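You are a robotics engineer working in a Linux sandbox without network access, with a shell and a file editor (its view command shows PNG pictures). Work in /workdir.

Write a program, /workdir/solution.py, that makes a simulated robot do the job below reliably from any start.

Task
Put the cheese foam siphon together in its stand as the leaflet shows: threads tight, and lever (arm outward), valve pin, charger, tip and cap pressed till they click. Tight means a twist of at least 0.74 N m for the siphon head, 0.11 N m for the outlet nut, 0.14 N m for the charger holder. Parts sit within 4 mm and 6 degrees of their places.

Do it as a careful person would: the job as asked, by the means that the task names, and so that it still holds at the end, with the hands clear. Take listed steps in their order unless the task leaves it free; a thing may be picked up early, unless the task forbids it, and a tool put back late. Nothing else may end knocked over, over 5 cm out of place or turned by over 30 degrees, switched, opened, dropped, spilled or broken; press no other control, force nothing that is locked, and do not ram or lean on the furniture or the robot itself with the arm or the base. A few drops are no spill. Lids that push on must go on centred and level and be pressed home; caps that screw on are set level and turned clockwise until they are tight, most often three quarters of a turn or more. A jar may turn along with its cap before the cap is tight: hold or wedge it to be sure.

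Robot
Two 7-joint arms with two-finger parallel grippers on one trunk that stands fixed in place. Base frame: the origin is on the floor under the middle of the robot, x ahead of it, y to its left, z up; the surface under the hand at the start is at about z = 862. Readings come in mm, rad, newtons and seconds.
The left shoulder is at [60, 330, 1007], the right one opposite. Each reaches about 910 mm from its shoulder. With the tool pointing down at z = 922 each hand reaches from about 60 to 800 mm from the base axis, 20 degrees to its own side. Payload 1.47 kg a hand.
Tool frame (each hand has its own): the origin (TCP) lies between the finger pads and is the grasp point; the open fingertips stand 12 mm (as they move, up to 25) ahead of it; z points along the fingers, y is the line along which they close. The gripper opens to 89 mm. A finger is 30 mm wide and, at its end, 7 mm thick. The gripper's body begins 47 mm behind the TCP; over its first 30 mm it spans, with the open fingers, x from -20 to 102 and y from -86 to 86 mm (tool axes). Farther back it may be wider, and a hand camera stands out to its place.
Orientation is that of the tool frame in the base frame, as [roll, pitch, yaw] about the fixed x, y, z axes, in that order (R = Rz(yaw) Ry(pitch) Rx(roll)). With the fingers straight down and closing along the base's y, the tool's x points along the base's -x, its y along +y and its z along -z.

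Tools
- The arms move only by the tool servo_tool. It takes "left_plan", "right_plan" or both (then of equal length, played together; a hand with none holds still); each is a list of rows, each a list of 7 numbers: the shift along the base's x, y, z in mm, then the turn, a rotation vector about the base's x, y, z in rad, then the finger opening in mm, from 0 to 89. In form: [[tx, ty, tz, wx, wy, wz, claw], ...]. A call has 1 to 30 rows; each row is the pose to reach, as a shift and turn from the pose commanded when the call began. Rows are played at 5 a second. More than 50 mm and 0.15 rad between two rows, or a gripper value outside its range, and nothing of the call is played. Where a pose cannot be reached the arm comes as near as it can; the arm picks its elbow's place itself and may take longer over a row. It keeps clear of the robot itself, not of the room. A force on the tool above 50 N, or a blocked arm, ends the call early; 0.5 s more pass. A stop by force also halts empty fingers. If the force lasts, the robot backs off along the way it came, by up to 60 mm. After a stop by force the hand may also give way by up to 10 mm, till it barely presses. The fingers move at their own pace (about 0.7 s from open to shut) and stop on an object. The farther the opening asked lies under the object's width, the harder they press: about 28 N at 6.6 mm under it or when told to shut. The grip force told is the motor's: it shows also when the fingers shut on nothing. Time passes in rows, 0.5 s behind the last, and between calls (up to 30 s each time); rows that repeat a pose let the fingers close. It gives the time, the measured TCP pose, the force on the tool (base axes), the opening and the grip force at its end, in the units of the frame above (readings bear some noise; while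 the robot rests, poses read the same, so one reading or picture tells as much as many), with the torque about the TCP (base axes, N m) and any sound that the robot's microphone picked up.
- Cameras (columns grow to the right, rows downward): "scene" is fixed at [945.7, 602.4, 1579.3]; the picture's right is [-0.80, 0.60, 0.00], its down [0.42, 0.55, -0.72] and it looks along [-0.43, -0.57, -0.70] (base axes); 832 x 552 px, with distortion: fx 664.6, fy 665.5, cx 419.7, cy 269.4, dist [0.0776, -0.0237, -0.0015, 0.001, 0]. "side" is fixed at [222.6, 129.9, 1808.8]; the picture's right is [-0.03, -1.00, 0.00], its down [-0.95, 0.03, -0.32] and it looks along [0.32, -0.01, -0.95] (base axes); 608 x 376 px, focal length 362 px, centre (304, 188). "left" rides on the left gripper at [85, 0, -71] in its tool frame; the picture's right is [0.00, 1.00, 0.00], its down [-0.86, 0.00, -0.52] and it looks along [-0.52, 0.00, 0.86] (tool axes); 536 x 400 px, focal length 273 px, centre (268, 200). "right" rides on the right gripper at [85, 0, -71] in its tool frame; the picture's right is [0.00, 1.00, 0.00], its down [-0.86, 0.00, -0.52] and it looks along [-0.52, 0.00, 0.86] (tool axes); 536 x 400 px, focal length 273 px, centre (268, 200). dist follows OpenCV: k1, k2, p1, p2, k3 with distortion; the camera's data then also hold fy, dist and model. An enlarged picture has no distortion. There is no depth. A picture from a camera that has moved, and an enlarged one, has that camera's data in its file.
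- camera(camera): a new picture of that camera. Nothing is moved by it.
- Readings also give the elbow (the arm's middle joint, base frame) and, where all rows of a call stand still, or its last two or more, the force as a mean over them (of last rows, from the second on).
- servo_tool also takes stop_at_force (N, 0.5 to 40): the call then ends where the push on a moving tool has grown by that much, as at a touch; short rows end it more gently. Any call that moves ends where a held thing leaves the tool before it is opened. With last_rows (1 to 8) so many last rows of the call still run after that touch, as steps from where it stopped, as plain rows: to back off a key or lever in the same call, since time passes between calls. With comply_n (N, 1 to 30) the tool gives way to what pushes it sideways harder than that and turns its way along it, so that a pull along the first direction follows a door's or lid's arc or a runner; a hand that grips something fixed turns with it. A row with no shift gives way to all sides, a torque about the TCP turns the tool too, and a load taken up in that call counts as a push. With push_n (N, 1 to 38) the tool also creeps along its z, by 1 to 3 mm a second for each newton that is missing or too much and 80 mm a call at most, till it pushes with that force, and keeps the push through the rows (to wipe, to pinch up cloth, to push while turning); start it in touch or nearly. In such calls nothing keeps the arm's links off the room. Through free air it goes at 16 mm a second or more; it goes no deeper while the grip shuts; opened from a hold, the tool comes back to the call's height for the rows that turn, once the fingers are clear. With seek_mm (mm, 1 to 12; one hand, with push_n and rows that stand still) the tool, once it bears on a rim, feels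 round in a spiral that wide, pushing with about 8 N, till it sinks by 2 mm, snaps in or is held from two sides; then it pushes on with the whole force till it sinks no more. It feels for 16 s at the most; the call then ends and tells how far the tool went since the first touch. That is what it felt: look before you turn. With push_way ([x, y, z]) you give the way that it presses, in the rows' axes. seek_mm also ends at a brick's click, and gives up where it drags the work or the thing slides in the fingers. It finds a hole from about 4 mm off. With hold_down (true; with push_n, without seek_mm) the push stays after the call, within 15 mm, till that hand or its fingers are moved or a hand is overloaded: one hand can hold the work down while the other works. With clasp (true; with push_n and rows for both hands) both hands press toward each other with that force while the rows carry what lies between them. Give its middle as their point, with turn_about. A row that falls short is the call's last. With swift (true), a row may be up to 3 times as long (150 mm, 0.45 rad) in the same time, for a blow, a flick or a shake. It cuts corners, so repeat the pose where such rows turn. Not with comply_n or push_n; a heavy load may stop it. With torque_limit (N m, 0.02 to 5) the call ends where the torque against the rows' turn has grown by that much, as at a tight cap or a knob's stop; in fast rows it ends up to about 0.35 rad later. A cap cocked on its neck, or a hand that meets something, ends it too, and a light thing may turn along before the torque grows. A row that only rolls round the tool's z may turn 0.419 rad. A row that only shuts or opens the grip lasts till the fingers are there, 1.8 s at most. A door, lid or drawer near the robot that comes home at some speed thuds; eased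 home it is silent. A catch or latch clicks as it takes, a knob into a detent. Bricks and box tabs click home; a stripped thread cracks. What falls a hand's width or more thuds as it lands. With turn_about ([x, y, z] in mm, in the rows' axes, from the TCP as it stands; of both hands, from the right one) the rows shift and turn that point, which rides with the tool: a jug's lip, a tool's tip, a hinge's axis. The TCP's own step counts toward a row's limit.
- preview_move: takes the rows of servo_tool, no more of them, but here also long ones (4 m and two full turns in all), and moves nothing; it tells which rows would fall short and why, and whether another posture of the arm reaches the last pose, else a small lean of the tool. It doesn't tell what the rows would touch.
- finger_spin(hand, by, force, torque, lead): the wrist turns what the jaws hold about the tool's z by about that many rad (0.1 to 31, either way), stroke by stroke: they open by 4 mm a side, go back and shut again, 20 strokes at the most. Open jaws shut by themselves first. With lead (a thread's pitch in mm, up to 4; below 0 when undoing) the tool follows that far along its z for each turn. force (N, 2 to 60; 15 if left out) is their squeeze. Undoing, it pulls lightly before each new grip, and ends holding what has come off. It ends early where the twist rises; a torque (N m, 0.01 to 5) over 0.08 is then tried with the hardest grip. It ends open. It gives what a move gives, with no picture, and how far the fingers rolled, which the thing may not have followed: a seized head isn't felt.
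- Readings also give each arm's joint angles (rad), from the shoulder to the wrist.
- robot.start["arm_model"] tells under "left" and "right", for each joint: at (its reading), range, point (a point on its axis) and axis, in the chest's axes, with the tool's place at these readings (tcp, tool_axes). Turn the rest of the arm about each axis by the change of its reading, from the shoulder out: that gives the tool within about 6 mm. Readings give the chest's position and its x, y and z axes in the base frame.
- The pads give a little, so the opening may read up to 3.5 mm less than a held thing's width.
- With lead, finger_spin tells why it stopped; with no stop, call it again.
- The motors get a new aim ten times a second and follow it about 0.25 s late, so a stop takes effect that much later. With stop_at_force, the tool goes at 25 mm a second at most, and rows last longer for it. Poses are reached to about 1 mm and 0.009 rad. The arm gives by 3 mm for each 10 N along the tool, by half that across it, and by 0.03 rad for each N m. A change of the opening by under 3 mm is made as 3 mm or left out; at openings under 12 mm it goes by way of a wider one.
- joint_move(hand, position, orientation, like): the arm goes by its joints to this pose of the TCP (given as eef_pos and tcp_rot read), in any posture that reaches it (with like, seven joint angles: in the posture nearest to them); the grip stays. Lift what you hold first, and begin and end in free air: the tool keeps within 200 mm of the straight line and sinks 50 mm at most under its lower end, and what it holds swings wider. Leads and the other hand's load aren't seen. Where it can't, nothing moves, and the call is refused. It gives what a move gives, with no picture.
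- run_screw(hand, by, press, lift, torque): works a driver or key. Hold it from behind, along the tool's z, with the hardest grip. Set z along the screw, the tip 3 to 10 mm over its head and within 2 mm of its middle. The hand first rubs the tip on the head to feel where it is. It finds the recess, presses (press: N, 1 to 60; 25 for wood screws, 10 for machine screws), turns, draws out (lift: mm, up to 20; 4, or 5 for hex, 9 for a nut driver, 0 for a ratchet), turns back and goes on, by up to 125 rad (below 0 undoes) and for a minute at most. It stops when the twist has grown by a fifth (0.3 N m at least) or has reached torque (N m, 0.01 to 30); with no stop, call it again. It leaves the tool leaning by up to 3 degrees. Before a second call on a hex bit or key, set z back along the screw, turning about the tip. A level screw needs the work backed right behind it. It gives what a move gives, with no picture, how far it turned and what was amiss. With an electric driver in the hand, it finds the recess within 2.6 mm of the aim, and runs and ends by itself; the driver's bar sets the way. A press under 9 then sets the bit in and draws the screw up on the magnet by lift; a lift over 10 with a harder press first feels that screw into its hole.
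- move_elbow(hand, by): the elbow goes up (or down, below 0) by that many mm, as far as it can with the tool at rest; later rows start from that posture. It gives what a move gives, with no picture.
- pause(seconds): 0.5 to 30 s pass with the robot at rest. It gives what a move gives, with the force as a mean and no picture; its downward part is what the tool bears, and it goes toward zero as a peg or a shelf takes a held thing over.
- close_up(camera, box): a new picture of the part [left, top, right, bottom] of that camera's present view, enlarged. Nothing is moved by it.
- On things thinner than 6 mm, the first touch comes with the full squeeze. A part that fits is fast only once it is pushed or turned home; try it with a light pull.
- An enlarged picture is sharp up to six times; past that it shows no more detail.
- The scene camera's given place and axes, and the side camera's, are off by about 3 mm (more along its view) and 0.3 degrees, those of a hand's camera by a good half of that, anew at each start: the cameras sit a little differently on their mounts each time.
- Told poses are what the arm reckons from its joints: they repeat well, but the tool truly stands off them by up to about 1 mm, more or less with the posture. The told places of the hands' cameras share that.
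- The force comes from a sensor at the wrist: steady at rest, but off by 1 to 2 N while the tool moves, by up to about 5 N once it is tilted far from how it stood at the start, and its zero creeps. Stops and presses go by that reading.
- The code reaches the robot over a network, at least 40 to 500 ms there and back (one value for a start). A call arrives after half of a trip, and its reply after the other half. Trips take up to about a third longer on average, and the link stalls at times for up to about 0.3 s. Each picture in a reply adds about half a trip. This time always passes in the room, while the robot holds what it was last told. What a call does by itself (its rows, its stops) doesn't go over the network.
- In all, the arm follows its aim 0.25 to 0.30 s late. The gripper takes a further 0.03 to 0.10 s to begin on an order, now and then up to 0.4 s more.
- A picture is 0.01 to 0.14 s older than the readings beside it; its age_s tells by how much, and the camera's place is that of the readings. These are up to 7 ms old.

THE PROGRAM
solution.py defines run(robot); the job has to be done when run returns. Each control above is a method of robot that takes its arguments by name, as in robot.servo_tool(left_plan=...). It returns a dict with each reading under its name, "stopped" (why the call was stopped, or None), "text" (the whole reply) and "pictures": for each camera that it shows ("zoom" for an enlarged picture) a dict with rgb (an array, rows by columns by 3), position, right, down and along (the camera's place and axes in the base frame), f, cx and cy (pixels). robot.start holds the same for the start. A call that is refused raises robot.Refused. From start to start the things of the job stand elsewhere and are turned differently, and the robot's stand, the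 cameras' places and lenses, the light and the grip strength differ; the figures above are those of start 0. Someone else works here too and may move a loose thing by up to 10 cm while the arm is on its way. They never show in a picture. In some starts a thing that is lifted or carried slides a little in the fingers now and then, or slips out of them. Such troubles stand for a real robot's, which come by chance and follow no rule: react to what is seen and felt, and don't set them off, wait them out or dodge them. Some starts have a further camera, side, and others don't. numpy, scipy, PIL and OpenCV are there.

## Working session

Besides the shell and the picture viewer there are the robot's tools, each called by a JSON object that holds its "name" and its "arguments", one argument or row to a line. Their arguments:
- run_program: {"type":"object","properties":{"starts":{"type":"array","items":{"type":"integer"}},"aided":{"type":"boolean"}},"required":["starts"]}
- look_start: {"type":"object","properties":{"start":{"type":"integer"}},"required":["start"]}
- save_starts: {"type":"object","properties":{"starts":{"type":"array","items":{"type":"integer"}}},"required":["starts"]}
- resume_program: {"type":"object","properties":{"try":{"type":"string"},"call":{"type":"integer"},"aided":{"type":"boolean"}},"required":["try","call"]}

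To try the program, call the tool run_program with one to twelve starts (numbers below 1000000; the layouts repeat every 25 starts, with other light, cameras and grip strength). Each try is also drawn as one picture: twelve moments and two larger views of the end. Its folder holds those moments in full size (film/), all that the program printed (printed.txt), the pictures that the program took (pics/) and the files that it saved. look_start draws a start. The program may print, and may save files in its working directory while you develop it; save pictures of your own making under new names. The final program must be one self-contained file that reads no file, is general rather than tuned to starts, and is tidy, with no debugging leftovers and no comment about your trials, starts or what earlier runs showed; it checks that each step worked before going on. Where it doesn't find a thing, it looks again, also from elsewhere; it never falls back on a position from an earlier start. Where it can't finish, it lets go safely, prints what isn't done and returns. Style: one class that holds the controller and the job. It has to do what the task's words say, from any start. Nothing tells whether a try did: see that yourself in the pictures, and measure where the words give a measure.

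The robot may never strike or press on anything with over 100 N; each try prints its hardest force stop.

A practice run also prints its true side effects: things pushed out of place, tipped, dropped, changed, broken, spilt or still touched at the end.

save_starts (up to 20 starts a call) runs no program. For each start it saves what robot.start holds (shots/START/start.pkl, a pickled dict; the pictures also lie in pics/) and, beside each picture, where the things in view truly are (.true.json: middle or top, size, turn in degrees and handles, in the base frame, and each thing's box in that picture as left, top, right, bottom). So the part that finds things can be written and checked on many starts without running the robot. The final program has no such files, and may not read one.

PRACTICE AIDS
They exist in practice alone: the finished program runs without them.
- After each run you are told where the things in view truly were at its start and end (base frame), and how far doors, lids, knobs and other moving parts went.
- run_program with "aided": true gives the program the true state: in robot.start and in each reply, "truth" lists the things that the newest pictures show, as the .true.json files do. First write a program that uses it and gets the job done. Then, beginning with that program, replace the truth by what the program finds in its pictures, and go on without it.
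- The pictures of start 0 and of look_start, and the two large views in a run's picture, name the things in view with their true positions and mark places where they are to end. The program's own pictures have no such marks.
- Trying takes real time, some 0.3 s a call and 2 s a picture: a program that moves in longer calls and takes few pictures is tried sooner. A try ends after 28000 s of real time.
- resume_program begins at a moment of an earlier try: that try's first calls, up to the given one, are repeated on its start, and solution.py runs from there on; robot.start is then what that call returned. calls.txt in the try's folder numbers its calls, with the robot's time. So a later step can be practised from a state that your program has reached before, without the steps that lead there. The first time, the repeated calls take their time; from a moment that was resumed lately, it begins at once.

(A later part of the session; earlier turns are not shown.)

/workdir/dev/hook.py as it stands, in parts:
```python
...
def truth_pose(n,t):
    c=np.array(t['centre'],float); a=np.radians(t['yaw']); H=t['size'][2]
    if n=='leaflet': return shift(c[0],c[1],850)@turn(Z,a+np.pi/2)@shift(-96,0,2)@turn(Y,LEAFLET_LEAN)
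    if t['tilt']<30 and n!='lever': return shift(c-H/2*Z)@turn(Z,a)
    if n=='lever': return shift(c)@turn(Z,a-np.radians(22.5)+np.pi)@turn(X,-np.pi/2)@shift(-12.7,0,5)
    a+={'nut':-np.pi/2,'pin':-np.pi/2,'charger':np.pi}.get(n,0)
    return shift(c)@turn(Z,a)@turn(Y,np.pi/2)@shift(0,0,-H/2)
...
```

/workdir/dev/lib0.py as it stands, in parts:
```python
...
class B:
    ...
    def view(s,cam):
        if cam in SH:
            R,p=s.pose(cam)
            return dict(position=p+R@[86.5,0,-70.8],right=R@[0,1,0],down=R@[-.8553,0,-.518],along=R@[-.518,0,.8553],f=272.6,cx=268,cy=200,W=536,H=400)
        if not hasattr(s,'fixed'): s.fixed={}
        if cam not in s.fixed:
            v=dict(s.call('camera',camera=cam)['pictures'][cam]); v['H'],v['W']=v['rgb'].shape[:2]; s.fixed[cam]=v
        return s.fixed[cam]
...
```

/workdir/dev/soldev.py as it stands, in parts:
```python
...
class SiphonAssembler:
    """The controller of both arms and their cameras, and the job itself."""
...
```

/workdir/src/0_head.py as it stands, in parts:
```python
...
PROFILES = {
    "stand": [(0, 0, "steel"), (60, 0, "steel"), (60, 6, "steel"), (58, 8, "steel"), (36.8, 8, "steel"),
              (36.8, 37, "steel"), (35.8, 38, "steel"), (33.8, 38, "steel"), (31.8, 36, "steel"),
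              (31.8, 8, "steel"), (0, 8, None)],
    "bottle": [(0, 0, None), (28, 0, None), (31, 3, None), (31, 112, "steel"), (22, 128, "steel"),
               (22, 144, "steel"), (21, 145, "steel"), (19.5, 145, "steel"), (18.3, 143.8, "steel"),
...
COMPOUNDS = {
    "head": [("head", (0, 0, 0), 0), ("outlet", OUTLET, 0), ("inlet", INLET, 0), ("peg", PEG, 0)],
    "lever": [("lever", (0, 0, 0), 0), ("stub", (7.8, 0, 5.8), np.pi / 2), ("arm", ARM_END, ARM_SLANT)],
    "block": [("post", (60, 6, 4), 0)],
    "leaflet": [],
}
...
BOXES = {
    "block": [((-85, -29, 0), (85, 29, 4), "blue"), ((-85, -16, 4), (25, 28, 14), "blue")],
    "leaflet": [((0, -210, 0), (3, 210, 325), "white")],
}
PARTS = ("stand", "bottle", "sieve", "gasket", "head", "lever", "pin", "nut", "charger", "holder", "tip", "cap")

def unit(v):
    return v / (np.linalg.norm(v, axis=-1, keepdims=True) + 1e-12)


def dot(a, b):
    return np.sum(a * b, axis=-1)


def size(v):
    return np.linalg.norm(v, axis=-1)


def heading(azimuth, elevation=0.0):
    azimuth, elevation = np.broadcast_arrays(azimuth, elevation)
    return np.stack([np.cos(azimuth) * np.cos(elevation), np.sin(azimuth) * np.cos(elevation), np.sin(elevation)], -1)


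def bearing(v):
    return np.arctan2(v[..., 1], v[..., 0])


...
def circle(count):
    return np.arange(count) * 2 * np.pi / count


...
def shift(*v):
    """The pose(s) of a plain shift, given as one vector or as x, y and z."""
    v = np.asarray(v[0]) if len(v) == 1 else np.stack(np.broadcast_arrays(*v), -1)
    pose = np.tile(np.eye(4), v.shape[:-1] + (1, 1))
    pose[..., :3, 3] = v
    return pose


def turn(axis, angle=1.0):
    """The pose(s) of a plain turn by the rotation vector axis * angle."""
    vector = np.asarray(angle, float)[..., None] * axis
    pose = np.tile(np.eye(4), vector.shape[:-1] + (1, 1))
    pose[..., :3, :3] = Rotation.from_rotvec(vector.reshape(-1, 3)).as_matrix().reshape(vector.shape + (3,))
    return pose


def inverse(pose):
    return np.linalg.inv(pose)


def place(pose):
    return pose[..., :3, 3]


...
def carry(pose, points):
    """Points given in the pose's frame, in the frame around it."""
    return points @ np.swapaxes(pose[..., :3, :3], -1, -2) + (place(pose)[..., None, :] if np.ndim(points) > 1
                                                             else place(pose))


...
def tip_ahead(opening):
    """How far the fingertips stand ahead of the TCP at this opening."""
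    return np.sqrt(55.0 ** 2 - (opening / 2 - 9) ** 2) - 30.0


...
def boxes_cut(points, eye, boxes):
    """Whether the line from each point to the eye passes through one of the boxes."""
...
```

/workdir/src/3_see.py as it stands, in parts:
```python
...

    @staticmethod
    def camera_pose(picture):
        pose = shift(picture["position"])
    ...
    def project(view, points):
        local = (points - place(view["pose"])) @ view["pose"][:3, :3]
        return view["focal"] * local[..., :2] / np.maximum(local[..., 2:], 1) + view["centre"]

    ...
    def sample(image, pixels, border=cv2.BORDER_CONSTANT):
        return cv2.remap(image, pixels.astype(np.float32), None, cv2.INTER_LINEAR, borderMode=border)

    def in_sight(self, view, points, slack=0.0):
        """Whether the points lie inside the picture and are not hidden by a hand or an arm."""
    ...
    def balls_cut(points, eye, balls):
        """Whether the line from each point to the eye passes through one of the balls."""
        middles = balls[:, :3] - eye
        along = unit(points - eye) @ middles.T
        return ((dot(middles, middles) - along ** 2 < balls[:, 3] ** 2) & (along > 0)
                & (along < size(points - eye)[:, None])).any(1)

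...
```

View /workdir/tmp/m.jpg

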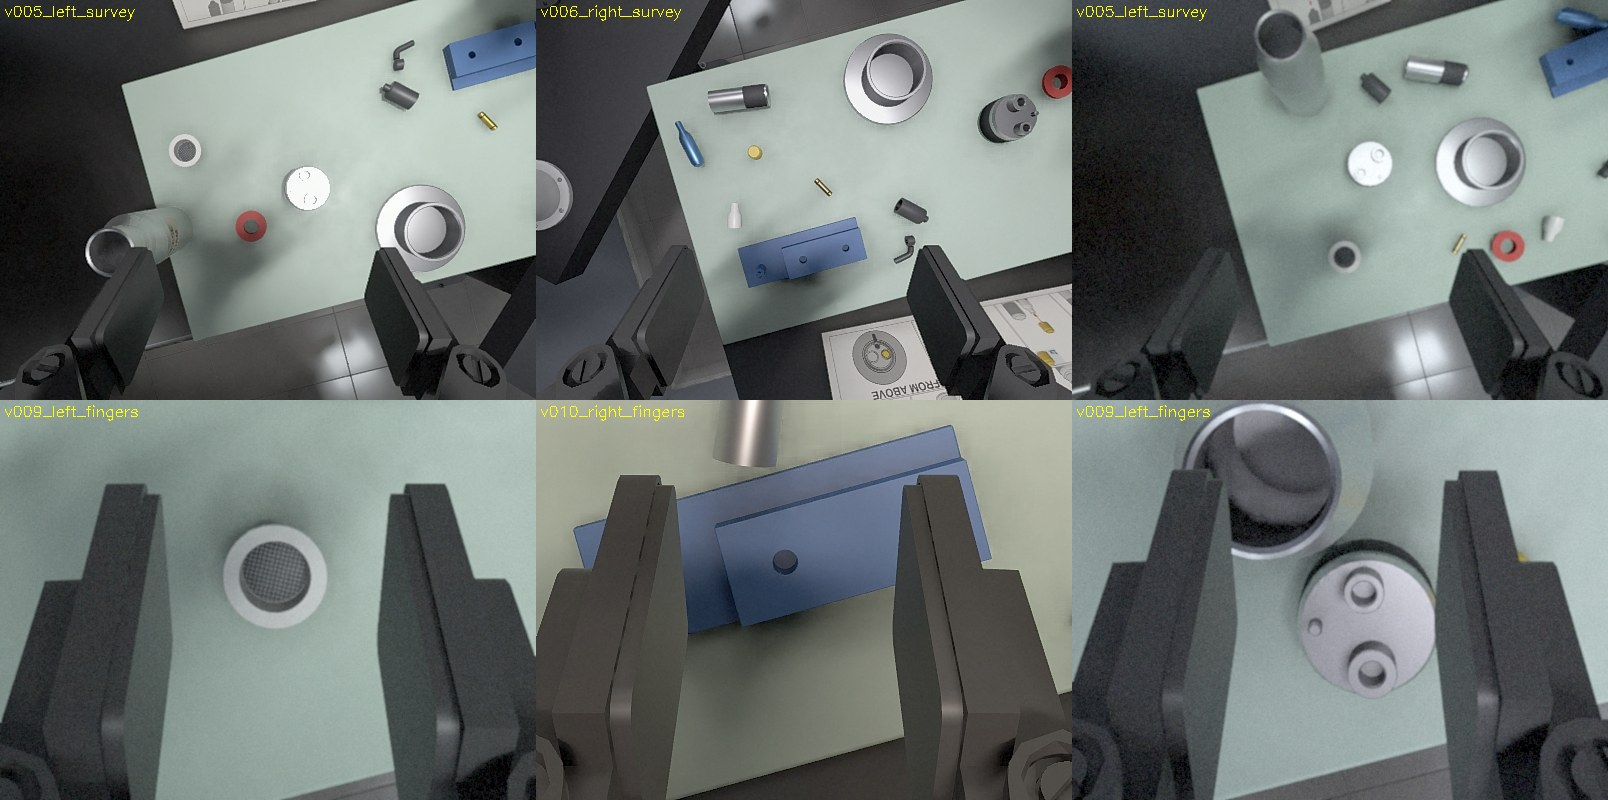

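```bash
cd /workdir && python3 - <<'E'
import re
s=open('src/0_head.py').read()
s=s.replace('''PARTS = (''','''# The edges that a hand's camera sees of a finger: x, y from the pad's face and z from the fingertip.
FINGER_EDGES = [((15, 6, -15), (15, 6, -5)), ((14, 2.3, -1), (14, 5.5, -1)), ((8, 8.5, -11.5), (8, 12, -11.5)),
                ((8, 13, -26), (8, 13, -14)), ((-10, 0, -1), (10, 0, -1)), ((-14, 0, -28), (-14, 0, -6))]
FACETS = 48
PARTS = (''',1)
open('src/0_head.py','w').write(s)
s=open('src/3_see.py').read()
i=s.index('    @staticmethod\n    def pieces')
open('src/3_see.py','w').write(s[:i])
E
cat > src/4_fit.py <<'E'
    # ------------------------------------------------------------------ fitting shapes to pictures

    @staticmethod
    def pieces(name):
        return [(profile, shift(foot) @ turn(Y, lean))
                for profile, foot, lean in COMPOUNDS.get(name, [(name, (0, 0, 0), 0)])]

    def skin(self, name):
        """Samples all over a thing: (place, tangent, both sides' normals), length, crease or not, and colour."""
        if ("skin", name) in self.cache:
            return self.cache["skin", name]
        step = max(self.extent(name)[1] / 14, 1.0)
        facet = turn(Z, np.pi / FACETS)[:3, :3]
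        samples = []
        for profile, local in self.pieces(name):
            corners = np.array([(r, 0, z) for r, z, _ in PROFILES[profile]], float)
            colours = [colour for _, _, colour in PROFILES[profile][:-1]]
            sides = np.diff(corners, axis=0)
            normals = unit(np.cross(Y, sides))
            section = []
            for i, (corner, side, normal) in enumerate(zip(corners, sides, normals)):
                count = int(np.ceil(size(side) / step))
                section += [((corner + side * (k + 0.5) / count, unit(side), facet @ normal, normal @ facet),
                             size(side) / count, False, colours[i] or "") for k in range(count)]
                crease = dot(normals[i - 1], normal) < 0.85 or colours[i - 1] != colours[i]
                section.append(((corner, Y, normals[i - 1], normal), 2 * np.pi * corner[0] / FACETS, crease, ""))
            for spin in local @ turn(Z, circle(FACETS)):
                samples += [(np.dot(frame, spin[:3, :3].T) + np.outer((1, 0, 0, 0), place(spin)), *rest)
                            for frame, *rest in section if rest[0] > 0]
        for low, high, colour in BOXES.get(name, []):
            middle, half = np.add(high, low) / 2, np.subtract(high, low) / 2
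            for (way, one, two), a, b in itertools.product(((X, Y, Z), (Y, Z, X), (Z, X, Y)), (1, -1), (1, -1)):
                for along in np.arange(step / 4 - half @ way, half @ way, step / 2):
                    spot = middle + along * way + half * a * one
                    samples += [((spot + half * b * two, way, a * one, b * two), step / 2, True, ""),
                                ((spot + half * b * two * 0.6, way, a * one, a * one), step / 2, False, colour)]
        self.cache["skin", name] = [np.array(column) for column in zip(*samples)]
        return self.cache["skin", name]

    def extent(self, name):
        """A thing's middle, in its own frame, and how far it reaches from there."""
        balls = self.balls(name)
        middle = ((balls[:, :3] - balls[:, 3:]).min(0) + (balls[:, :3] + balls[:, 3:]).max(0)) / 2
        middle = np.where(abs(middle) < 2, 0, middle)
        return middle, (size(balls[:, :3] - middle) + balls[:, 3]).max()

    def hidden(self, points, eye, things):
        """Whether one of the things (name: pose) stands between each point and the eye."""
        covered = np.zeros(len(points), bool)
        for name, pose in things.items():
            middle, reach = self.extent(name)
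            behind = points + unit(points - eye) * reach
            if not self.balls_cut(behind, eye, np.array([(*carry(pose, middle), reach + 4)])).any():
                continue
            for low, high, _ in BOXES.get(name, []):
                covered |= boxes_cut(carry(inverse(pose), points), carry(inverse(pose), eye), np.array([(low, high)]))
            for profile, local in self.pieces(name):
                into = inverse(pose @ local)
                covered |= profile_cut(carry(into, points), carry(into, eye), PROFILES[profile])
        return covered

    def outline(self, name, pose, eye):
        """The thing's edges as seen from the eye, in its own frame: places, tangents, normals and weights."""
        frames, lengths, creases, _ = self.skin(name)
        eye = carry(inverse(pose), eye)
        facing = dot(frames[:, 2:], eye - frames[:, :1]) > 0
        rim = facing[:, 0] != facing[:, 1]
        chosen = np.flatnonzero(rim | (facing[:, 0] & creases))
        normals = unit(frames[:, 2] + frames[:, 3])
        chosen = chosen[~self.hidden(frames[chosen, 0] + 0.2 * normals[chosen], eye, {name: np.eye(4)})]
        return frames[chosen, 0], frames[chosen, 1], normals[chosen], (np.sqrt(lengths) * (0.5 + 0.5 * rim))[chosen]

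    @staticmethod
    def slopes(view):
        """Per pixel: how steeply the colour changes (1 is a faint edge), and the doubled direction of that."""
        if "slopes" not in view:
            shade = np.log(view["rgb"].astype(np.float32) + 15)
            light = shade.mean(2, keepdims=True)
            layers = np.dstack([cv2.GaussianBlur(light, (0, 0), 0.9), 2 * cv2.GaussianBlur(shade - light, (0, 0), 1.5)])
            across, down = (cv2.Sobel(layers, -1, *order, scale=1 / 8) for order in ((1, 0), (0, 1)))
            xx, yy, xy = dot(across, across), dot(down, down), dot(across, down)
            steep = np.sqrt(xx + yy) + 1e-6
            view["slopes"] = np.dstack([steep / (0.008 + 2 * np.median(steep)), (xx - yy) / steep ** 2, 2 * xy / steep ** 2])
        return view["slopes"]

    def edges_near(self, view, pixels, normals, span):
        """The clearest edges along each normal: how many pixels off they lie, and how clear they are (0 to 1)."""
        steps = np.arange(-span, span + 1)
        slopes = self.sample(self.slopes(view), pixels[:, None] + steps[:, None] * normals[:, None])
        steep = slopes[..., 0]
        before, here, after = steep[:, :-2], steep[:, 1:-1], steep[:, 2:]
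        aligned = dot(slopes[:, 1:-1, 1:], heading(2 * bearing(normals))[:, None, :2])
        clarity = (here > before) * (here >= after) * here ** 2 / (here ** 2 + 1) * np.clip(2.5 * aligned - 1.3, 0, 1)
        offsets = steps[1:-1] + 0.5 * (before - after) / np.minimum(before + after - 2 * here, -1e-3)
        best = np.argsort(-clarity * (1 - 0.4 * abs(steps[1:-1]) / span), 1)[:, :6]
        return np.take_along_axis(offsets, best, 1), np.take_along_axis(clarity, best, 1)

    def levers(self, view, points, normals, pivot):
        """How many pixels the points go along their normals for a shift and for a turn about the pivot."""
        pull = np.stack([dot(self.project(view, points + 0.01 * way) - self.project(view, points), normals)
                         for way in (X, Y, Z)], -1) / 0.01
        return np.c_[pull, np.cross(points - pivot, pull)]

    def match(self, view, edges_at, pose, middle, spread):
        """Move a shape onto the view's edges, within the spread; returns a sighting or None."""
        total, sighting, start = np.zeros(6), None, pose
        for share, tries in ((1.0, 40), (0.3, 16), (0.0, 1)):
            own, tangents, weights = edges_at(pose)
            if len(own) < 15:
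                return None
            points, weights = carry(pose, own), weights / weights.sum()
            pixels = self.project(view, points)
            normals = unit(self.project(view, carry(pose, own + 0.01 * tangents)) - pixels)[:, ::-1] * (1, -1)
            levers = self.levers(view, points, normals, carry(pose, middle)) @ spread
            fine = max(0.2 * view["focal"] / size(points.mean(0) - place(view["pose"])), 1.0)
            play = share * np.sqrt(weights @ dot(levers, levers))
            offsets, clarity = self.edges_near(view, pixels, normals, int(min(2.5 * play + 4 * fine + 2, 110)))
            moves = share * np.random.default_rng(0).normal(size=(tries, 6)) * (np.arange(tries) > 0)[:, None]
            for width in np.geomspace(max(0.35 * play, 1.5 * fine), fine, 8):
                misses = offsets - (moves @ levers.T)[..., None]
                trust = clarity / (1 + (misses / width) ** 2) ** 2
                nearest = trust.argmax(-1)[..., None]
                trust, misses = (np.take_along_axis(a, nearest, -1)[..., 0] for a in (trust, misses))
                targets = dot(pixels, normals) + moves @ levers.T + misses
                weighted = levers.T * (30 * weights * trust / width ** 2)[:, None]
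                moves += np.linalg.solve(weighted @ levers + np.eye(6),
                                         weighted @ misses[..., None] - (total + moves)[..., None])[..., 0]
            best = np.argmax(trust @ weights - 0.004 * dot(total + moves, total + moves))
            total += moves[best]
            pose = displaced(start, middle, spread @ total)
            sighting = {"view": view, "pose": pose, "points": own, "normals": normals, "targets": targets[best],
                        "weights": 30 * weights * trust[best] / fine ** 2, "score": trust[best] @ weights}
        return sighting

    def sight(self, view, name, pose, spread, others=None):
        """Find a thing in the view near to the given pose, as far as hands and other things let it be seen."""
        others = {n: p for n, p in (self.poses if others is None else others).items() if n != name}
        eye = place(view["pose"])
        shown = []

        def edges_at(guess):
            points, tangents, normals, weights = self.outline(name, guess, eye)
            outside = carry(guess, points + 0.3 * normals)
            seen = self.in_sight(view, outside) & ~self.hidden(outside, eye, others)
            shown.append(weights[seen].sum() / weights.sum())
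            return points[seen], tangents[seen], weights[seen]

        sighting = self.match(view, edges_at, pose, self.extent(name)[0], spread)
        return sighting and dict(sighting, name=name, shown=shown[-1])

    def sight_fingers(self, view):
        tool, opening, _ = view["hands"][view["camera"]]
        ends = np.array(FINGER_EDGES) + (0, opening / 2, tip_ahead(opening))
        ends = np.r_[ends, ends * (1, -1, 1)]
        points = np.linspace(ends[:, 0], ends[:, 1], 12).reshape(-1, 3)
        edges = points, np.tile(unit(ends[:, 1] - ends[:, 0]), (12, 1)), np.ones(len(points))
        return self.match(view, lambda _: edges, tool, np.zeros(3), np.diag([2.5, 2.5, 2.5, 0, 0, 0]))

E
python3 - <<'E'
s=open('/workdir/src/0_head.py').read()
s=s.rstrip('\n')+'''


def profile_cut(points, eye, profile):
    """Whether the line from each point to the eye passes through a face of the turned shape."""
    corners = np.array([corner[:2] for corner in profile], float)
    sides = np.diff(corners, axis=0)
    outward, upward = (unit(sides)[:, ::-1] * (1, -1)).T
    start, way = points[:, None], unit(eye - points)[:, None]
    level = outward * corners[:-1, 0] + upward * (corners[:-1, 1] - start[..., 2])
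    a = outward ** 2 * dot(way[..., :2], way[..., :2]) - (upward * way[..., 2]) ** 2 + 1e-12
    b = outward ** 2 * dot(start[..., :2], way[..., :2]) + upward * way[..., 2] * level
    c = outward ** 2 * dot(start[..., :2], start[..., :2]) - level ** 2
    far = (np.multiply.outer((1, -1), np.sqrt(np.maximum(b ** 2 - a * c, 0))) - b) / a
    hits = start + far[..., None] * way
    off = np.stack([size(hits[..., :2]), hits[..., 2]], -1) - corners[:-1]
    on_face = size(off - np.clip(dot(off, sides) / dot(sides, sides), 0, 1)[..., None] * sides) < 0.01
    return (on_face & (far > 0)).any((0, 2))


def displaced(pose, middle, change):
    """The pose after a shift (first three numbers) and a turn (last three) about a point of its own."""
    pivot = carry(pose, middle)
    return shift(pivot + change[:3]) @ turn(change[3:]) @ shift(-pivot) @ pose


'''
open('/workdir/src/0_head.py','w').write(s)
E
cat > dev/off.py <<'E'
import sys,glob,pickle,cv2,numpy as np,time,os
sys.path.insert(0,'/workdir/dev')
import soldev
from soldev import *
class FakeRobot:
    def __init__(s,n): s.start=pickle.load(open('/workdir/shots/%d/start.pkl'%(n%25 if n%25<20 else 0),'rb'))
    class Refused(Exception): pass
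def load(f):
    v=pickle.load(open(f,'rb')); v['rgb']=cv2.imdecode(v['rgb'],1); v['file']=f; return v
def mk(n=0): return SiphonAssembler(FakeRobot(n))
def runs(): return sorted(glob.glob('/workdir/runs/00[67]_start*'))
def startof(r): return int(r.split('start')[-1].split('/')[0])
def draw(s,v,items,text='',k=1,im=None):
    if im is None:
        im=(255*(v['rgb'][:,:,::-1]/255.)**0.6).astype(np.uint8)
        im=cv2.resize(im,None,fx=k,fy=k,interpolation=cv2.INTER_CUBIC)
    for name,pose,col in items:
        P=carry(pose,s.outline(name,pose,place(v['pose']))[0]) if isinstance(name,str) else carry(pose,name)
        for p in (s.project(v,P)+.5)*k-.5:
            if abs(p).max()<5000: cv2.circle(im,(int(round(p[0]*16)),int(round(p[1]*16))),14,col,-1,cv2.LINE_AA,4)
    cv2.putText(im,text,(4,16),0,0.5,(0,255,255),1)
    return im
def sheet(ims,cols,out='/workdir/tmp/m.jpg',W=None):
    H0,W0=ims[0].shape[:2]
    if W: H0=H0*W//W0; W0=W
    ims=[cv2.resize(i,(W0,H0),interpolation=cv2.INTER_AREA) for i in ims]
    while len(ims)%cols: ims.append(np.zeros_like(ims[0]))
    cv2.imwrite(out,np.vstack([np.hstack(ims[i:i+cols]) for i in range(0,len(ims),cols)]),[cv2.IMWRITE_JPEG_QUALITY,88])
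E
cat > dev/t_fing.py <<'E'
from off import *
s=mk(); ims=[]
V=[load(f) for r in runs() for f in sorted(glob.glob(r+'/v*fingers.pkl'))]
FE=np.array(soldev.FINGER_EDGES,float)
for it in range(4):
    res=[];E=[];ims=[]
    for v in V:
        g=s.sight_fingers(v); tool=v['hands'][v['camera']][0]
        e=place(inverse(tool)@g['pose']); E.append(e)
        P=carry(tool,g['points']); L=s.levers(v,P,g['normals'],P[0])[:,:3]@tool[:3,:3]
        r=g['targets']-dot(s.project(v,carry(g['pose'],g['points'])),g['normals'])
        d=(r/dot(L,L))[:,None]*L; d=d.reshape(12,2,-1,3); d[:,1]*=(1,-1,1)
        res.append(np.median(d.reshape(24,-1,3),0))
        if it==3: print(v['file'][-40:],v['hands'][v['camera']][1],e,'%.2f'%g['score'])
        ims.append(draw(s,v,[(g['points'],g['pose'],(0,0,255))]))
    print(np.mean(E,0),np.std(E,0)); print(np.median(res,0).ravel())
    FE+=np.median(res,0)[:,None]; soldev.FINGER_EDGES=FE
print(FE.round(2).tolist()); sheet(ims[:6],3)
E
dev/mk e3 && cd dev && python3 t_fing.py
```

```text
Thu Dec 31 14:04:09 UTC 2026
[ 1.48 -0.35 -1.8 ] [1.68 1.56 1.57]
[ 0.03  0.11 -0.    0.03 -0.    0.02 -0.16  0.   -0.15  0.01  0.02  0.   -0.   -0.01  0.   -0.02 -0.14 -0.  ]
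[ 2.18 -0.13 -2.42] [1.99 1.58 1.05]
[ 0.07  0.23  0.    0.02 -0.    0.02 -0.05  0.   -0.05 -0.04 -0.09  0.   -0.   -0.1   0.01 -0.01 -0.09 -0.  ]
[ 2.49 -0.16 -2.38] [1.69 1.43 1.24]
[ 0.02  0.06  0.   -0.   -0.   -0.   -0.02  0.   -0.02  0.    0.01  0.    0.   -0.19  0.03 -0.03 -0.18 -0.  ]
r/runs/006_start15/v009_left_fingers.pkl 30.1 [-0.04  1.38 -2.32] 0.85
/runs/006_start15/v010_right_fingers.pkl 29.7 [ 2.94  1.18 -4.05] 0.80
r/runs/006_start18/v009_left_fingers.pkl 29.5 [ 5.57  0.2  -0.66] 0.87
/runs/006_start18/v010_right_fingers.pkl 30.1 [ 0.58 -2.4  -3.55] 0.66
ir/runs/007_start0/v009_left_fingers.pkl 29.7 [ 0.79 -0.79 -2.64] 0.90
r/runs/007_start0/v010_right_fingers.pkl 30.0 [ 3.9  -0.31 -1.56] 0.76
r/runs/007_start13/v009_left_fingers.pkl 29.6 [ 2.08 -0.78 -0.12] 0.79
/runs/007_start13/v010_right_fingers.pkl 30.0 [ 1.62  1.71 -3.72] 0.79
r/runs/007_start14/v009_left_fingers.pkl 30.4 [ 3.33 -2.59 -2.22] 0.84
/runs/007_start14/v010_right_fingers.pkl 30.0 [ 3.26  1.92 -3.  ] 0.83
r/runs/007_start17/v009_left_fingers.pkl 29.5 [ 3.02 -1.33 -2.36] 0.70
/runs/007_start17/v010_right_fingers.pkl 29.9 [ 1.37 -1.24  0.05] 0.80
r/runs/007_start19/v009_left_fingers.pkl 30.1 [ 3.25 -2.04 -2.35] 0.76
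/runs/007_start19/v010_right_fingers.pkl 30.1 [ 1.9   2.11 -2.09] 0.80
ir/runs/007_start2/v009_left_fingers.pkl 30.0 [ 4.57  1.75 -4.04] 0.79
r/runs/007_start2/v010_right_fingers.pkl 30.0 [ 3.82  0.   -1.44] 0.31
ir/runs/007_start6/v009_left_fingers.pkl 29.9 [ 4.35  0.73 -1.74] 0.89
r/runs/007_start6/v010_right_fingers.pkl 30.4 [ 1.14 -1.46 -3.24] 0.79
ir/runs/007_start7/v009_left_fingers.pkl 29.9 [-1.42 -1.02 -1.42] 0.75
r/runs/007_start7/v010_right_fingers.pkl 29.9 [ 3.67  0.12 -4.88] 0.73
[ 2.49 -0.14 -2.37] [1.69 1.45 1.29]
[ 0.    0.01  0.   -0.   -0.   -0.    0.    0.    0.    0.    0.01 -0.   -0.    0.01 -0.   -0.   -0.    0.  ]
[[[15.12, 6.41, -15.0], [15.12, 6.41, -5.0]], [[14.05, 2.3, -0.96], [14.05, 5.5, -0.96]], [[7.77, 8.5, -11.71], [7.77, 12.0, -11.71]], [[7.98, 12.94, -26.0], [7.98, 12.94, -14.0]], [[-10.0, -0.29, -0.96], [10.0, -0.29, -0.96]], [[-14.06, -0.42, -28.0], [-14.06, -0.42, -6.0]]]
```

View /workdir/tmp/m.jpg

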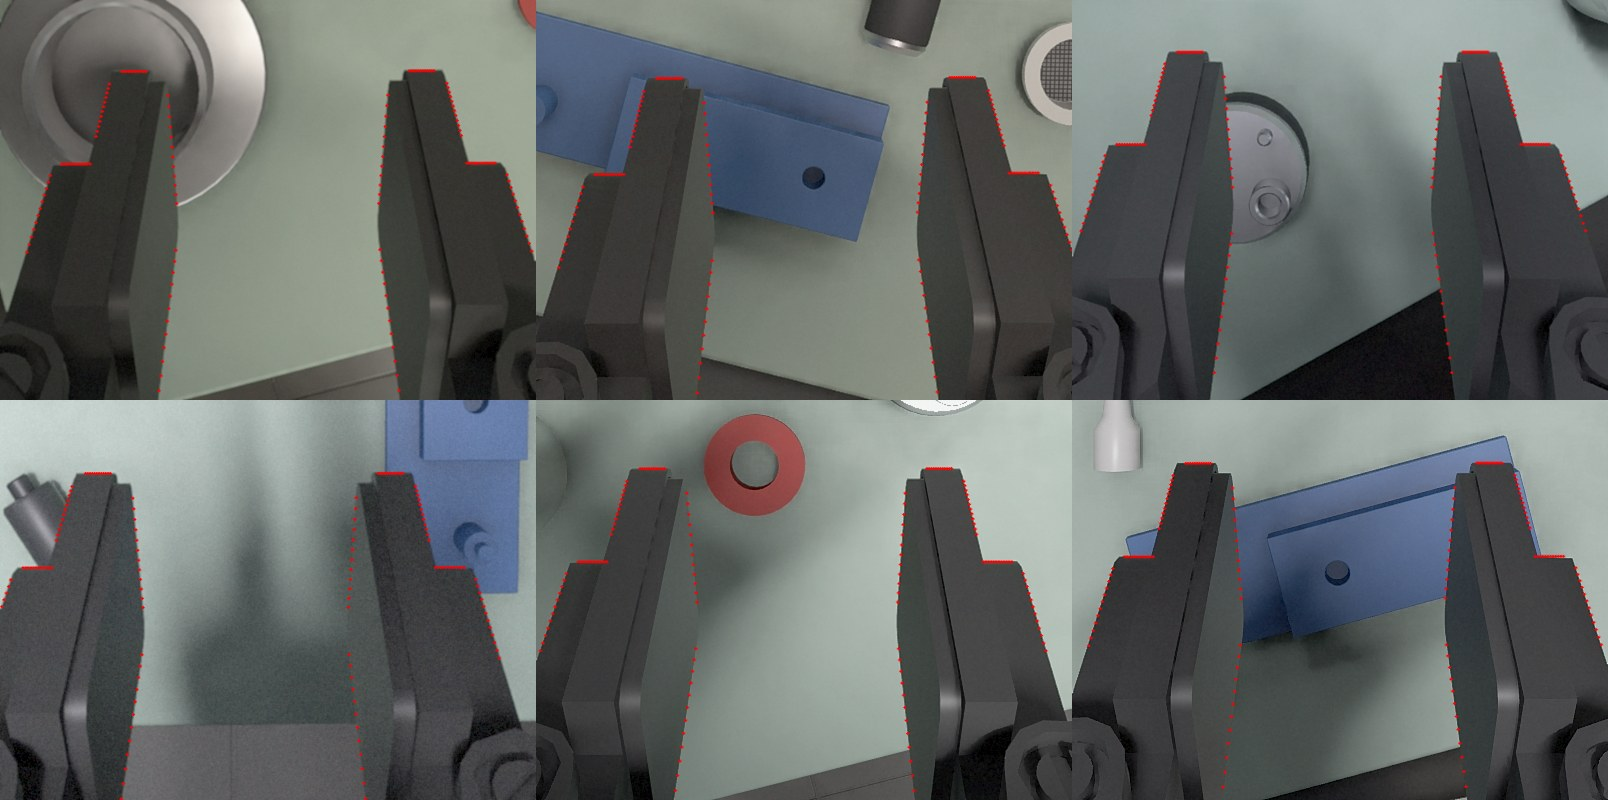

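```bash
cd /workdir && cat > dev/t_fit.py <<'E'
from off import *
s=mk(); ims=[]
r=sys.argv[1]
for f in sorted(glob.glob(r+'/v*.pkl'))[int(sys.argv[2])::2]:
    n=f[:-4].split('_')[-1]
    if n not in PARTS: continue
    v=load(f); poses={k:truth_pose(k,t) for k,t in v['truth'].items()}
    up=v['truth'][n]['tilt']<30
    t=time.time(); best=None
    for flip in ([np.eye(4)] if n!='lever' else [np.eye(4),shift(12.7,0,-5)@turn(heading(0,-0.39),np.pi)@shift(-12.7,0,5),shift(12.7,0,-5)@turn(Y,np.pi)@shift(-12.7,0,5),shift(12.7,0,-5)@turn(Y,np.pi)@turn(heading(0,-0.39),np.pi)@shift(-12.7,0,5)]):
        g=s.sight(v,n,poses[n]@flip,np.diag([3,3,2.5,.01 if up else .05,.01 if up else .05,.1]),poses)
        if best is None or g['score']>best['score']: best=g
    g=best
    print(n,place(g['pose'])-place(poses[n]),'%.2f %.2f'%(g['score'],g['shown']),len(g['points']),'%.2fs'%(time.time()-t))
    ims.append(draw(s,v,[(g['points'],g['pose'],(0,0,255))],'%s %.2f'%(n,g['score'])))
sheet(ims,4,W=500)
E
cd dev && python3 t_fit.py ../runs/007_start0 0
```

```text
stand [-0.52  2.21 -0.47] 0.43 1.00 371 0.08s
bottle [-1.15  2.42  0.54] 0.42 1.00 294 0.06s
sieve [-2.73  2.73 -0.86] 0.79 1.00 153 0.05s
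gasket [-2.7   0.79 -1.3 ] 0.79 1.00 153 0.05s
head [-0.83  2.21  0.31] 0.33 1.00 691 0.11s
lever [-2.5   0.11 -1.33] 0.34 1.00 190 0.12s
pin [-0.07  0.67 -1.25] 0.54 1.00 271 0.05s
nut [ 0.44  1.91 -1.46] 0.48 1.00 211 0.06s
charger [-0.82  1.68 -0.64] 0.59 1.00 138 0.05s
holder [-0.86  0.43 -1.96] 0.43 1.00 240 0.06s
tip [-0.95  1.39  2.54] 0.54 1.00 185 0.05s
cap [-1.66  1.45  0.11] 0.85 1.00 148 0.05s
```

View /workdir/tmp/m.jpg

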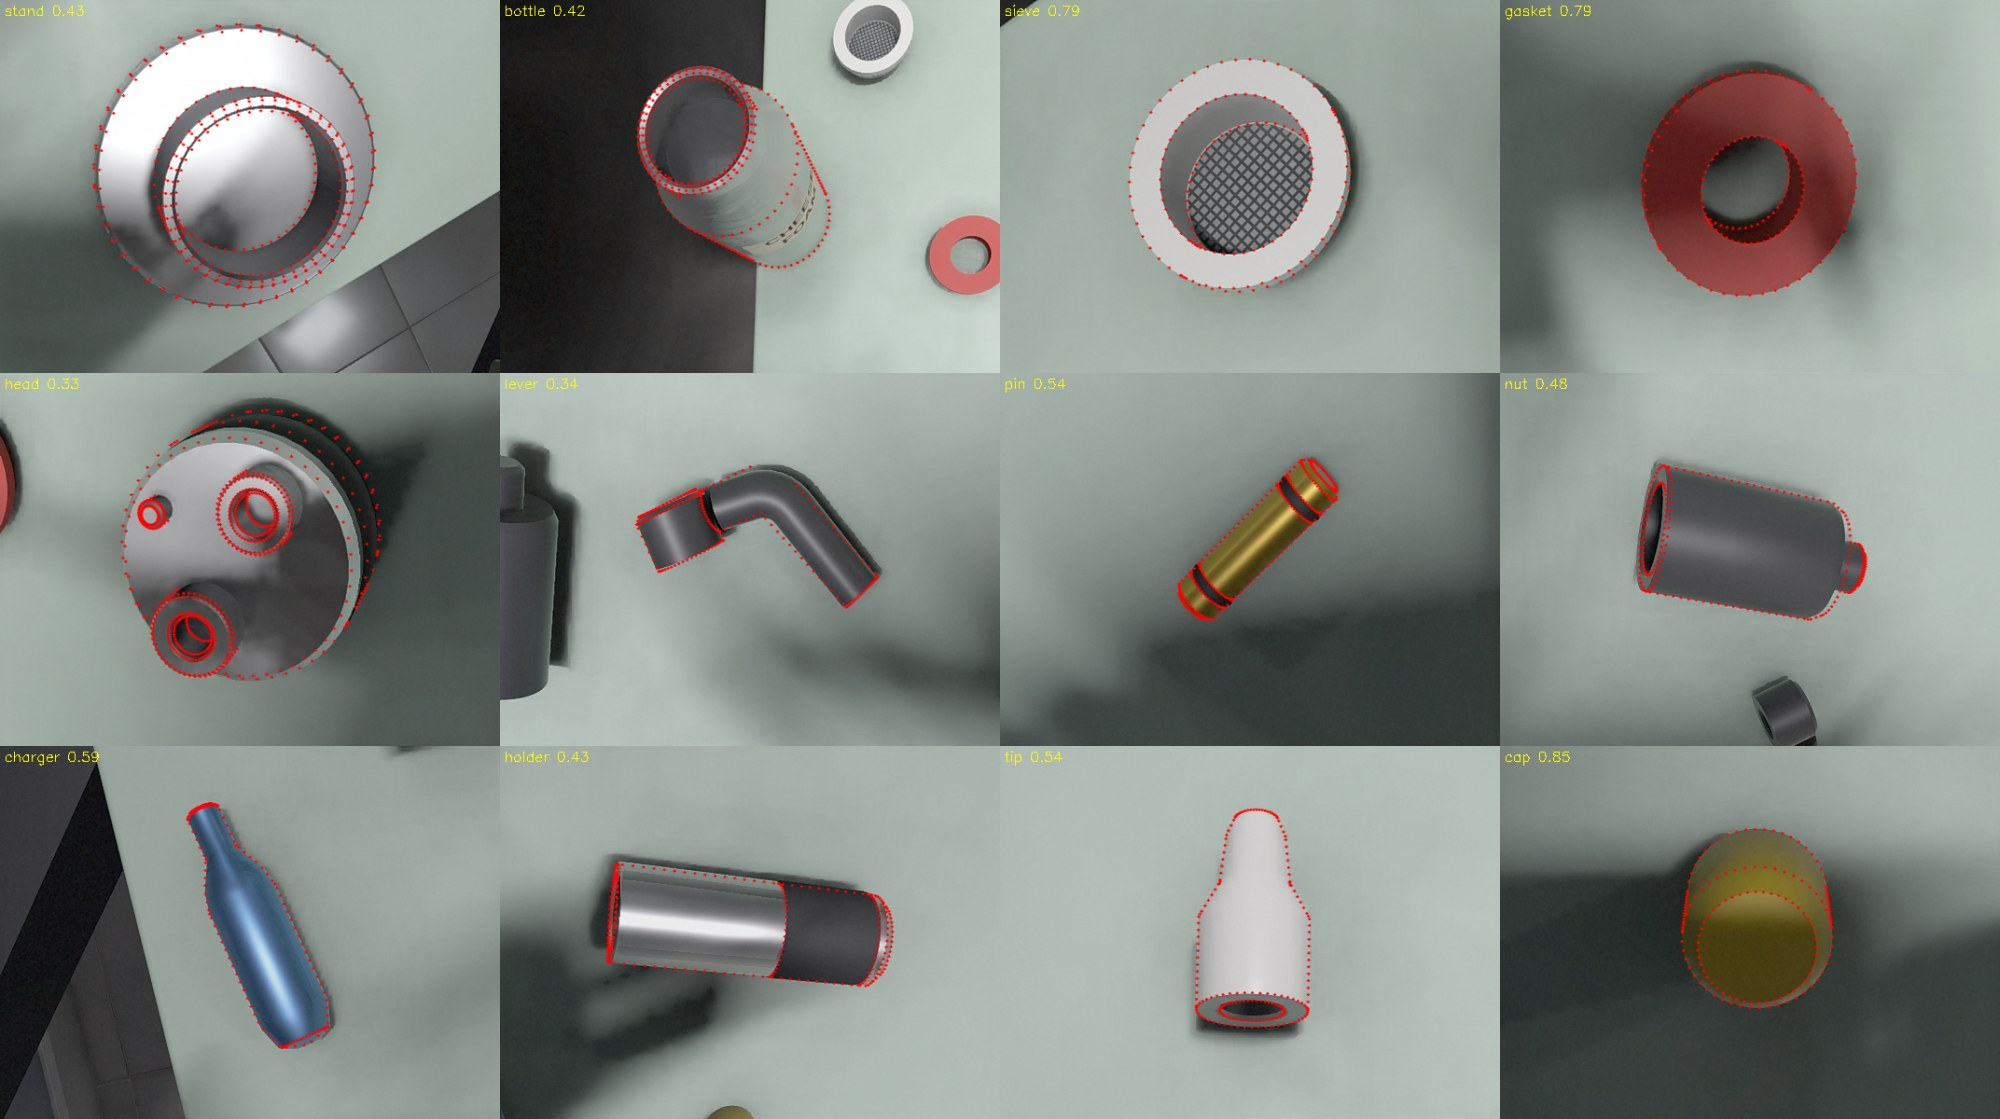

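```bash
cd /workdir && cat > dev/t_all.py <<'E'
# fit all close views, store sightings' poses
from off import *
s=mk()
try: old=pickle.load(open('/workdir/tmp/fits.pkl','rb'))
except Exception: old={}
names=sys.argv[1:] or PARTS
LF=[shift(12.7,0,-5)@a@b@shift(-12.7,0,5) for a in (np.eye(4),turn(Y,np.pi)) for b in (np.eye(4),turn(heading(0,-0.39),np.pi))]
for n in names:
    sc=[];dz=[]
    for f in [f for r in runs() for f in sorted(glob.glob(r+'/v*_%s.pkl'%n))]:
        v=load(f); poses={k:truth_pose(k,t) for k,t in v['truth'].items()}
        up=v['truth'][n]['tilt']<30
        S=np.diag([3,3,2.5,.01 if up else .05,.01 if up else .05,.1])
        G=[s.sight(v,n,poses[n]@flip,S,poses) for flip in ([np.eye(4)] if n!='lever' else LF)]
        G=[g for g in G if g]
        if not G: continue
        g=max(G,key=lambda g:g['score']); old[f]=(n,g['pose'],g['score']); sc.append(g['score']); dz.append(carry(g['pose'],s.extent(n)[0])[2]-carry(poses[n],s.extent(n)[0])[2])
    print('%-8s'%n,np.sort(sc),'dz %.1f +- %.1f'%(np.median(dz),np.std(dz)))
pickle.dump(old,open('/workdir/tmp/fits.pkl','wb'))
E
cat > dev/t_rz.py <<'E'
from off import *
s=mk(); F=pickle.load(open('/workdir/tmp/fits.pkl','rb'))
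ims=[]
for spec in sys.argv[1:]:
    n,pi,*zr=spec.split(':'); prof,local=s.pieces(n)[int(pi)]
    C=np.array([c[:2] for c in PROFILES[prof]],float)
    z0,z1=(float(zr[0]),float(zr[1])) if zr else (C[:,1].min()-3,C[:,1].max()+3)
    r0=float(zr[2]) if len(zr)>2 else 0
    r1=C[(C[:,1]>=z0-30)&(C[:,1]<=z1+30),0].max()+3
    st=(z1-z0)/300
    R,H=np.meshgrid(np.arange(r0,r1,st),np.arange(z1,z0,-st)); acc=np.zeros(R.shape); k=0
    items=sorted([(sc,f,p) for f,(m,p,sc) in F.items() if m==n],key=lambda a:-a[0])[:14]
    for sc,f,p in items:
        v=load(f); S=s.slopes(v); T=p@local
        for a in circle(48):
            P=carry(T,(R[...,None]*heading(a)+H[...,None]*Z)); px=s.project(v,P)
            nr=unit(s.project(v,P+0.01*T[:3,:3]@heading(a+np.pi/2))-px)[...,::-1]*(1,-1)
            q=s.sample(S,px); al=dot(q[...,1:],heading(2*bearing(nr))[...,:2])
            side=np.maximum(s.sample(S[...,0],px+1.5*nr),s.sample(S[...,0],px-1.5*nr))
            acc+=(q[...,0]>side)*q[...,0]**2/(q[...,0]**2+1)*np.clip(10*al-9,0,1)
    im=cv2.resize((255*(acc/acc.max())**1.2).astype(np.uint8),None,fx=3,fy=3,interpolation=cv2.INTER_CUBIC); im=cv2.cvtColor(im,8)
    to=lambda r,z:(int(((r-r0)/st+.5)*3),int(((z1-z)/st+.5)*3))
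    for z in range(int(z0),int(z1)+1):
        cv2.line(im,to(r0,z),(12 if z%5==0 else 5,to(0,z)[1]),(0,255,255))
        if z%5==0: cv2.putText(im,str(z),(14,to(0,z)[1]+4),0,.4,(0,255,255))
    for r in range(int(r0),int(r1)+1):
        cv2.line(im,to(r,z1),(to(r,0)[0],12 if r%5==0 else 5),(0,255,255))
        if r%5==0: cv2.putText(im,str(r),(to(r,0)[0]-6,24),0,.4,(0,255,255))
    for c in C: cv2.circle(im,to(*c),5,(0,0,255),1)
    cv2.putText(im,prof,(40,50),0,.6,(0,255,0)); ims.append(im[:900])
cv2.imwrite('/workdir/tmp/m.jpg',np.hstack(ims))
E
cd dev && python3 t_all.py && python3 t_rz.py pin:0 nut:0 charger:0 holder:0 tip:0 cap:0
```

```text
stand    [0.36 0.37 0.39 0.4  0.4  0.4  0.4  0.41 0.41 0.41 0.43 0.43 0.44 0.45 0.45 0.46 0.47 0.48 0.49 0.49] dz -0.2 +- 1.7
bottle   [0.25 0.26 0.31 0.33 0.35 0.35 0.35 0.36 0.36 0.39 0.4  0.42 0.42 0.42 0.42 0.43 0.45 0.45 0.47 0.48] dz 0.5 +- 0.9
sieve    [0.64 0.71 0.72 0.75 0.77 0.77 0.78 0.79 0.79 0.79 0.81 0.81 0.81 0.81 0.82 0.83 0.83 0.84 0.84 0.85] dz -0.7 +- 1.7
gasket   [0.63 0.67 0.69 0.71 0.72 0.72 0.72 0.72 0.73 0.73 0.75 0.77 0.77 0.79 0.81 0.81 0.85 0.86 0.88 0.89] dz -0.7 +- 1.5
head     [0.23 0.23 0.26 0.27 0.29 0.29 0.29 0.29 0.3  0.31 0.32 0.33 0.33 0.34 0.34 0.35 0.36 0.36 0.36 0.37] dz -0.7 +- 1.0
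lever    [0.05 0.06 0.06 0.07 0.09 0.09 0.1  0.11 0.25 0.28 0.3  0.31 0.34 0.35 0.35 0.37 0.4  0.41 0.45 0.45] dz -0.1 +- 0.9
pin      [0.04 0.05 0.07 0.07 0.43 0.45 0.46 0.46 0.47 0.48 0.49 0.5  0.51 0.54 0.54 0.56 0.58 0.58 0.61 0.66] dz 0.1 +- 1.0
nut      [0.47 0.48 0.48 0.48 0.49 0.5  0.51 0.51 0.52 0.53 0.54 0.54 0.55 0.55 0.56 0.56 0.56 0.57 0.59 0.72] dz -0.5 +- 1.8
charger  [0.01 0.01 0.01 0.01 0.02 0.02 0.02 0.02 0.06 0.07 0.42 0.51 0.52 0.58 0.59 0.59 0.61 0.63 0.68 0.7 ] dz -0.1 +- 0.9
holder   [0.27 0.35 0.35 0.36 0.37 0.4  0.41 0.42 0.42 0.42 0.43 0.44 0.46 0.46 0.46 0.46 0.49 0.5  0.5  0.52] dz 1.1 +- 1.6
tip      [0.38 0.4  0.42 0.43 0.45 0.48 0.49 0.5  0.51 0.52 0.53 0.54 0.54 0.58 0.61 0.62 0.64 0.66 0.67 0.71] dz 1.8 +- 1.3
cap      [0.63 0.67 0.67 0.68 0.69 0.71 0.73 0.73 0.73 0.74 0.75 0.75 0.76 0.78 0.8  0.81 0.82 0.83 0.85 0.85] dz -0.2 +- 1.9
```

View /workdir/tmp/m.jpg

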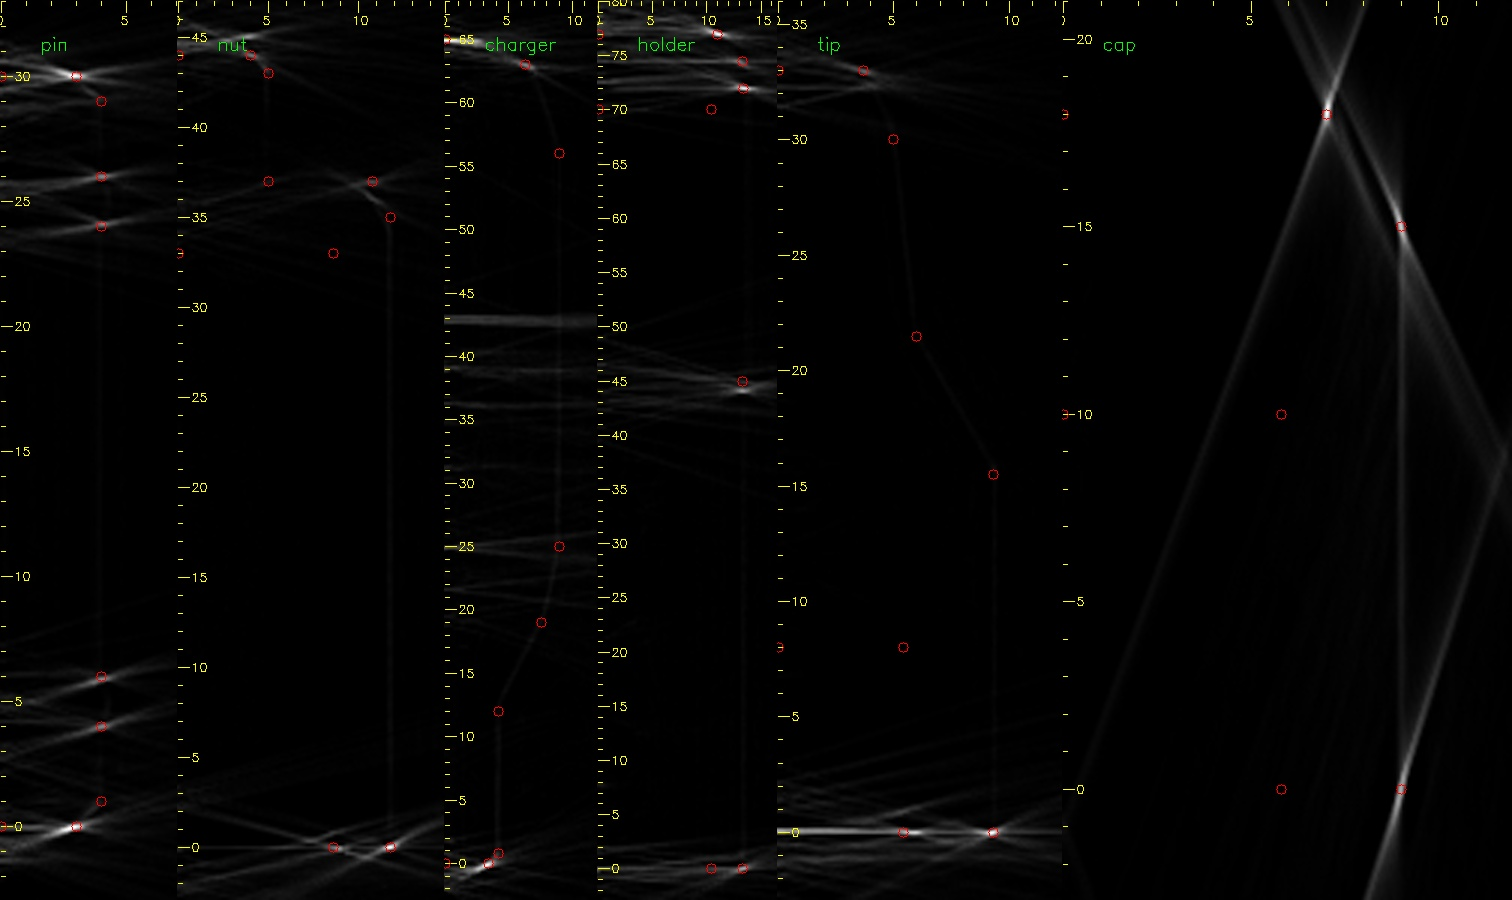

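```bash
cd /workdir/dev && python3 t_rz.py head:0:-3:36:18 head:1 head:2 head:3 && python3 - <<'E'
from off import *
s=mk(); F=pickle.load(open('/workdir/tmp/fits.pkl','rb'))
ims=[]
for n,k in (('head',4),('stand',1),('bottle',1)):
    for sc,f,p in sorted([(sc,f,p) for f,(m,p,sc) in F.items() if m==n],key=lambda a:-a[0])[:k]:
        ims.append(draw(s,load(f),[],n,k=2)[50:750,180:880])
sheet(ims,3,'/workdir/tmp/n.jpg',W=660)
E
```

```text
(no output)
```

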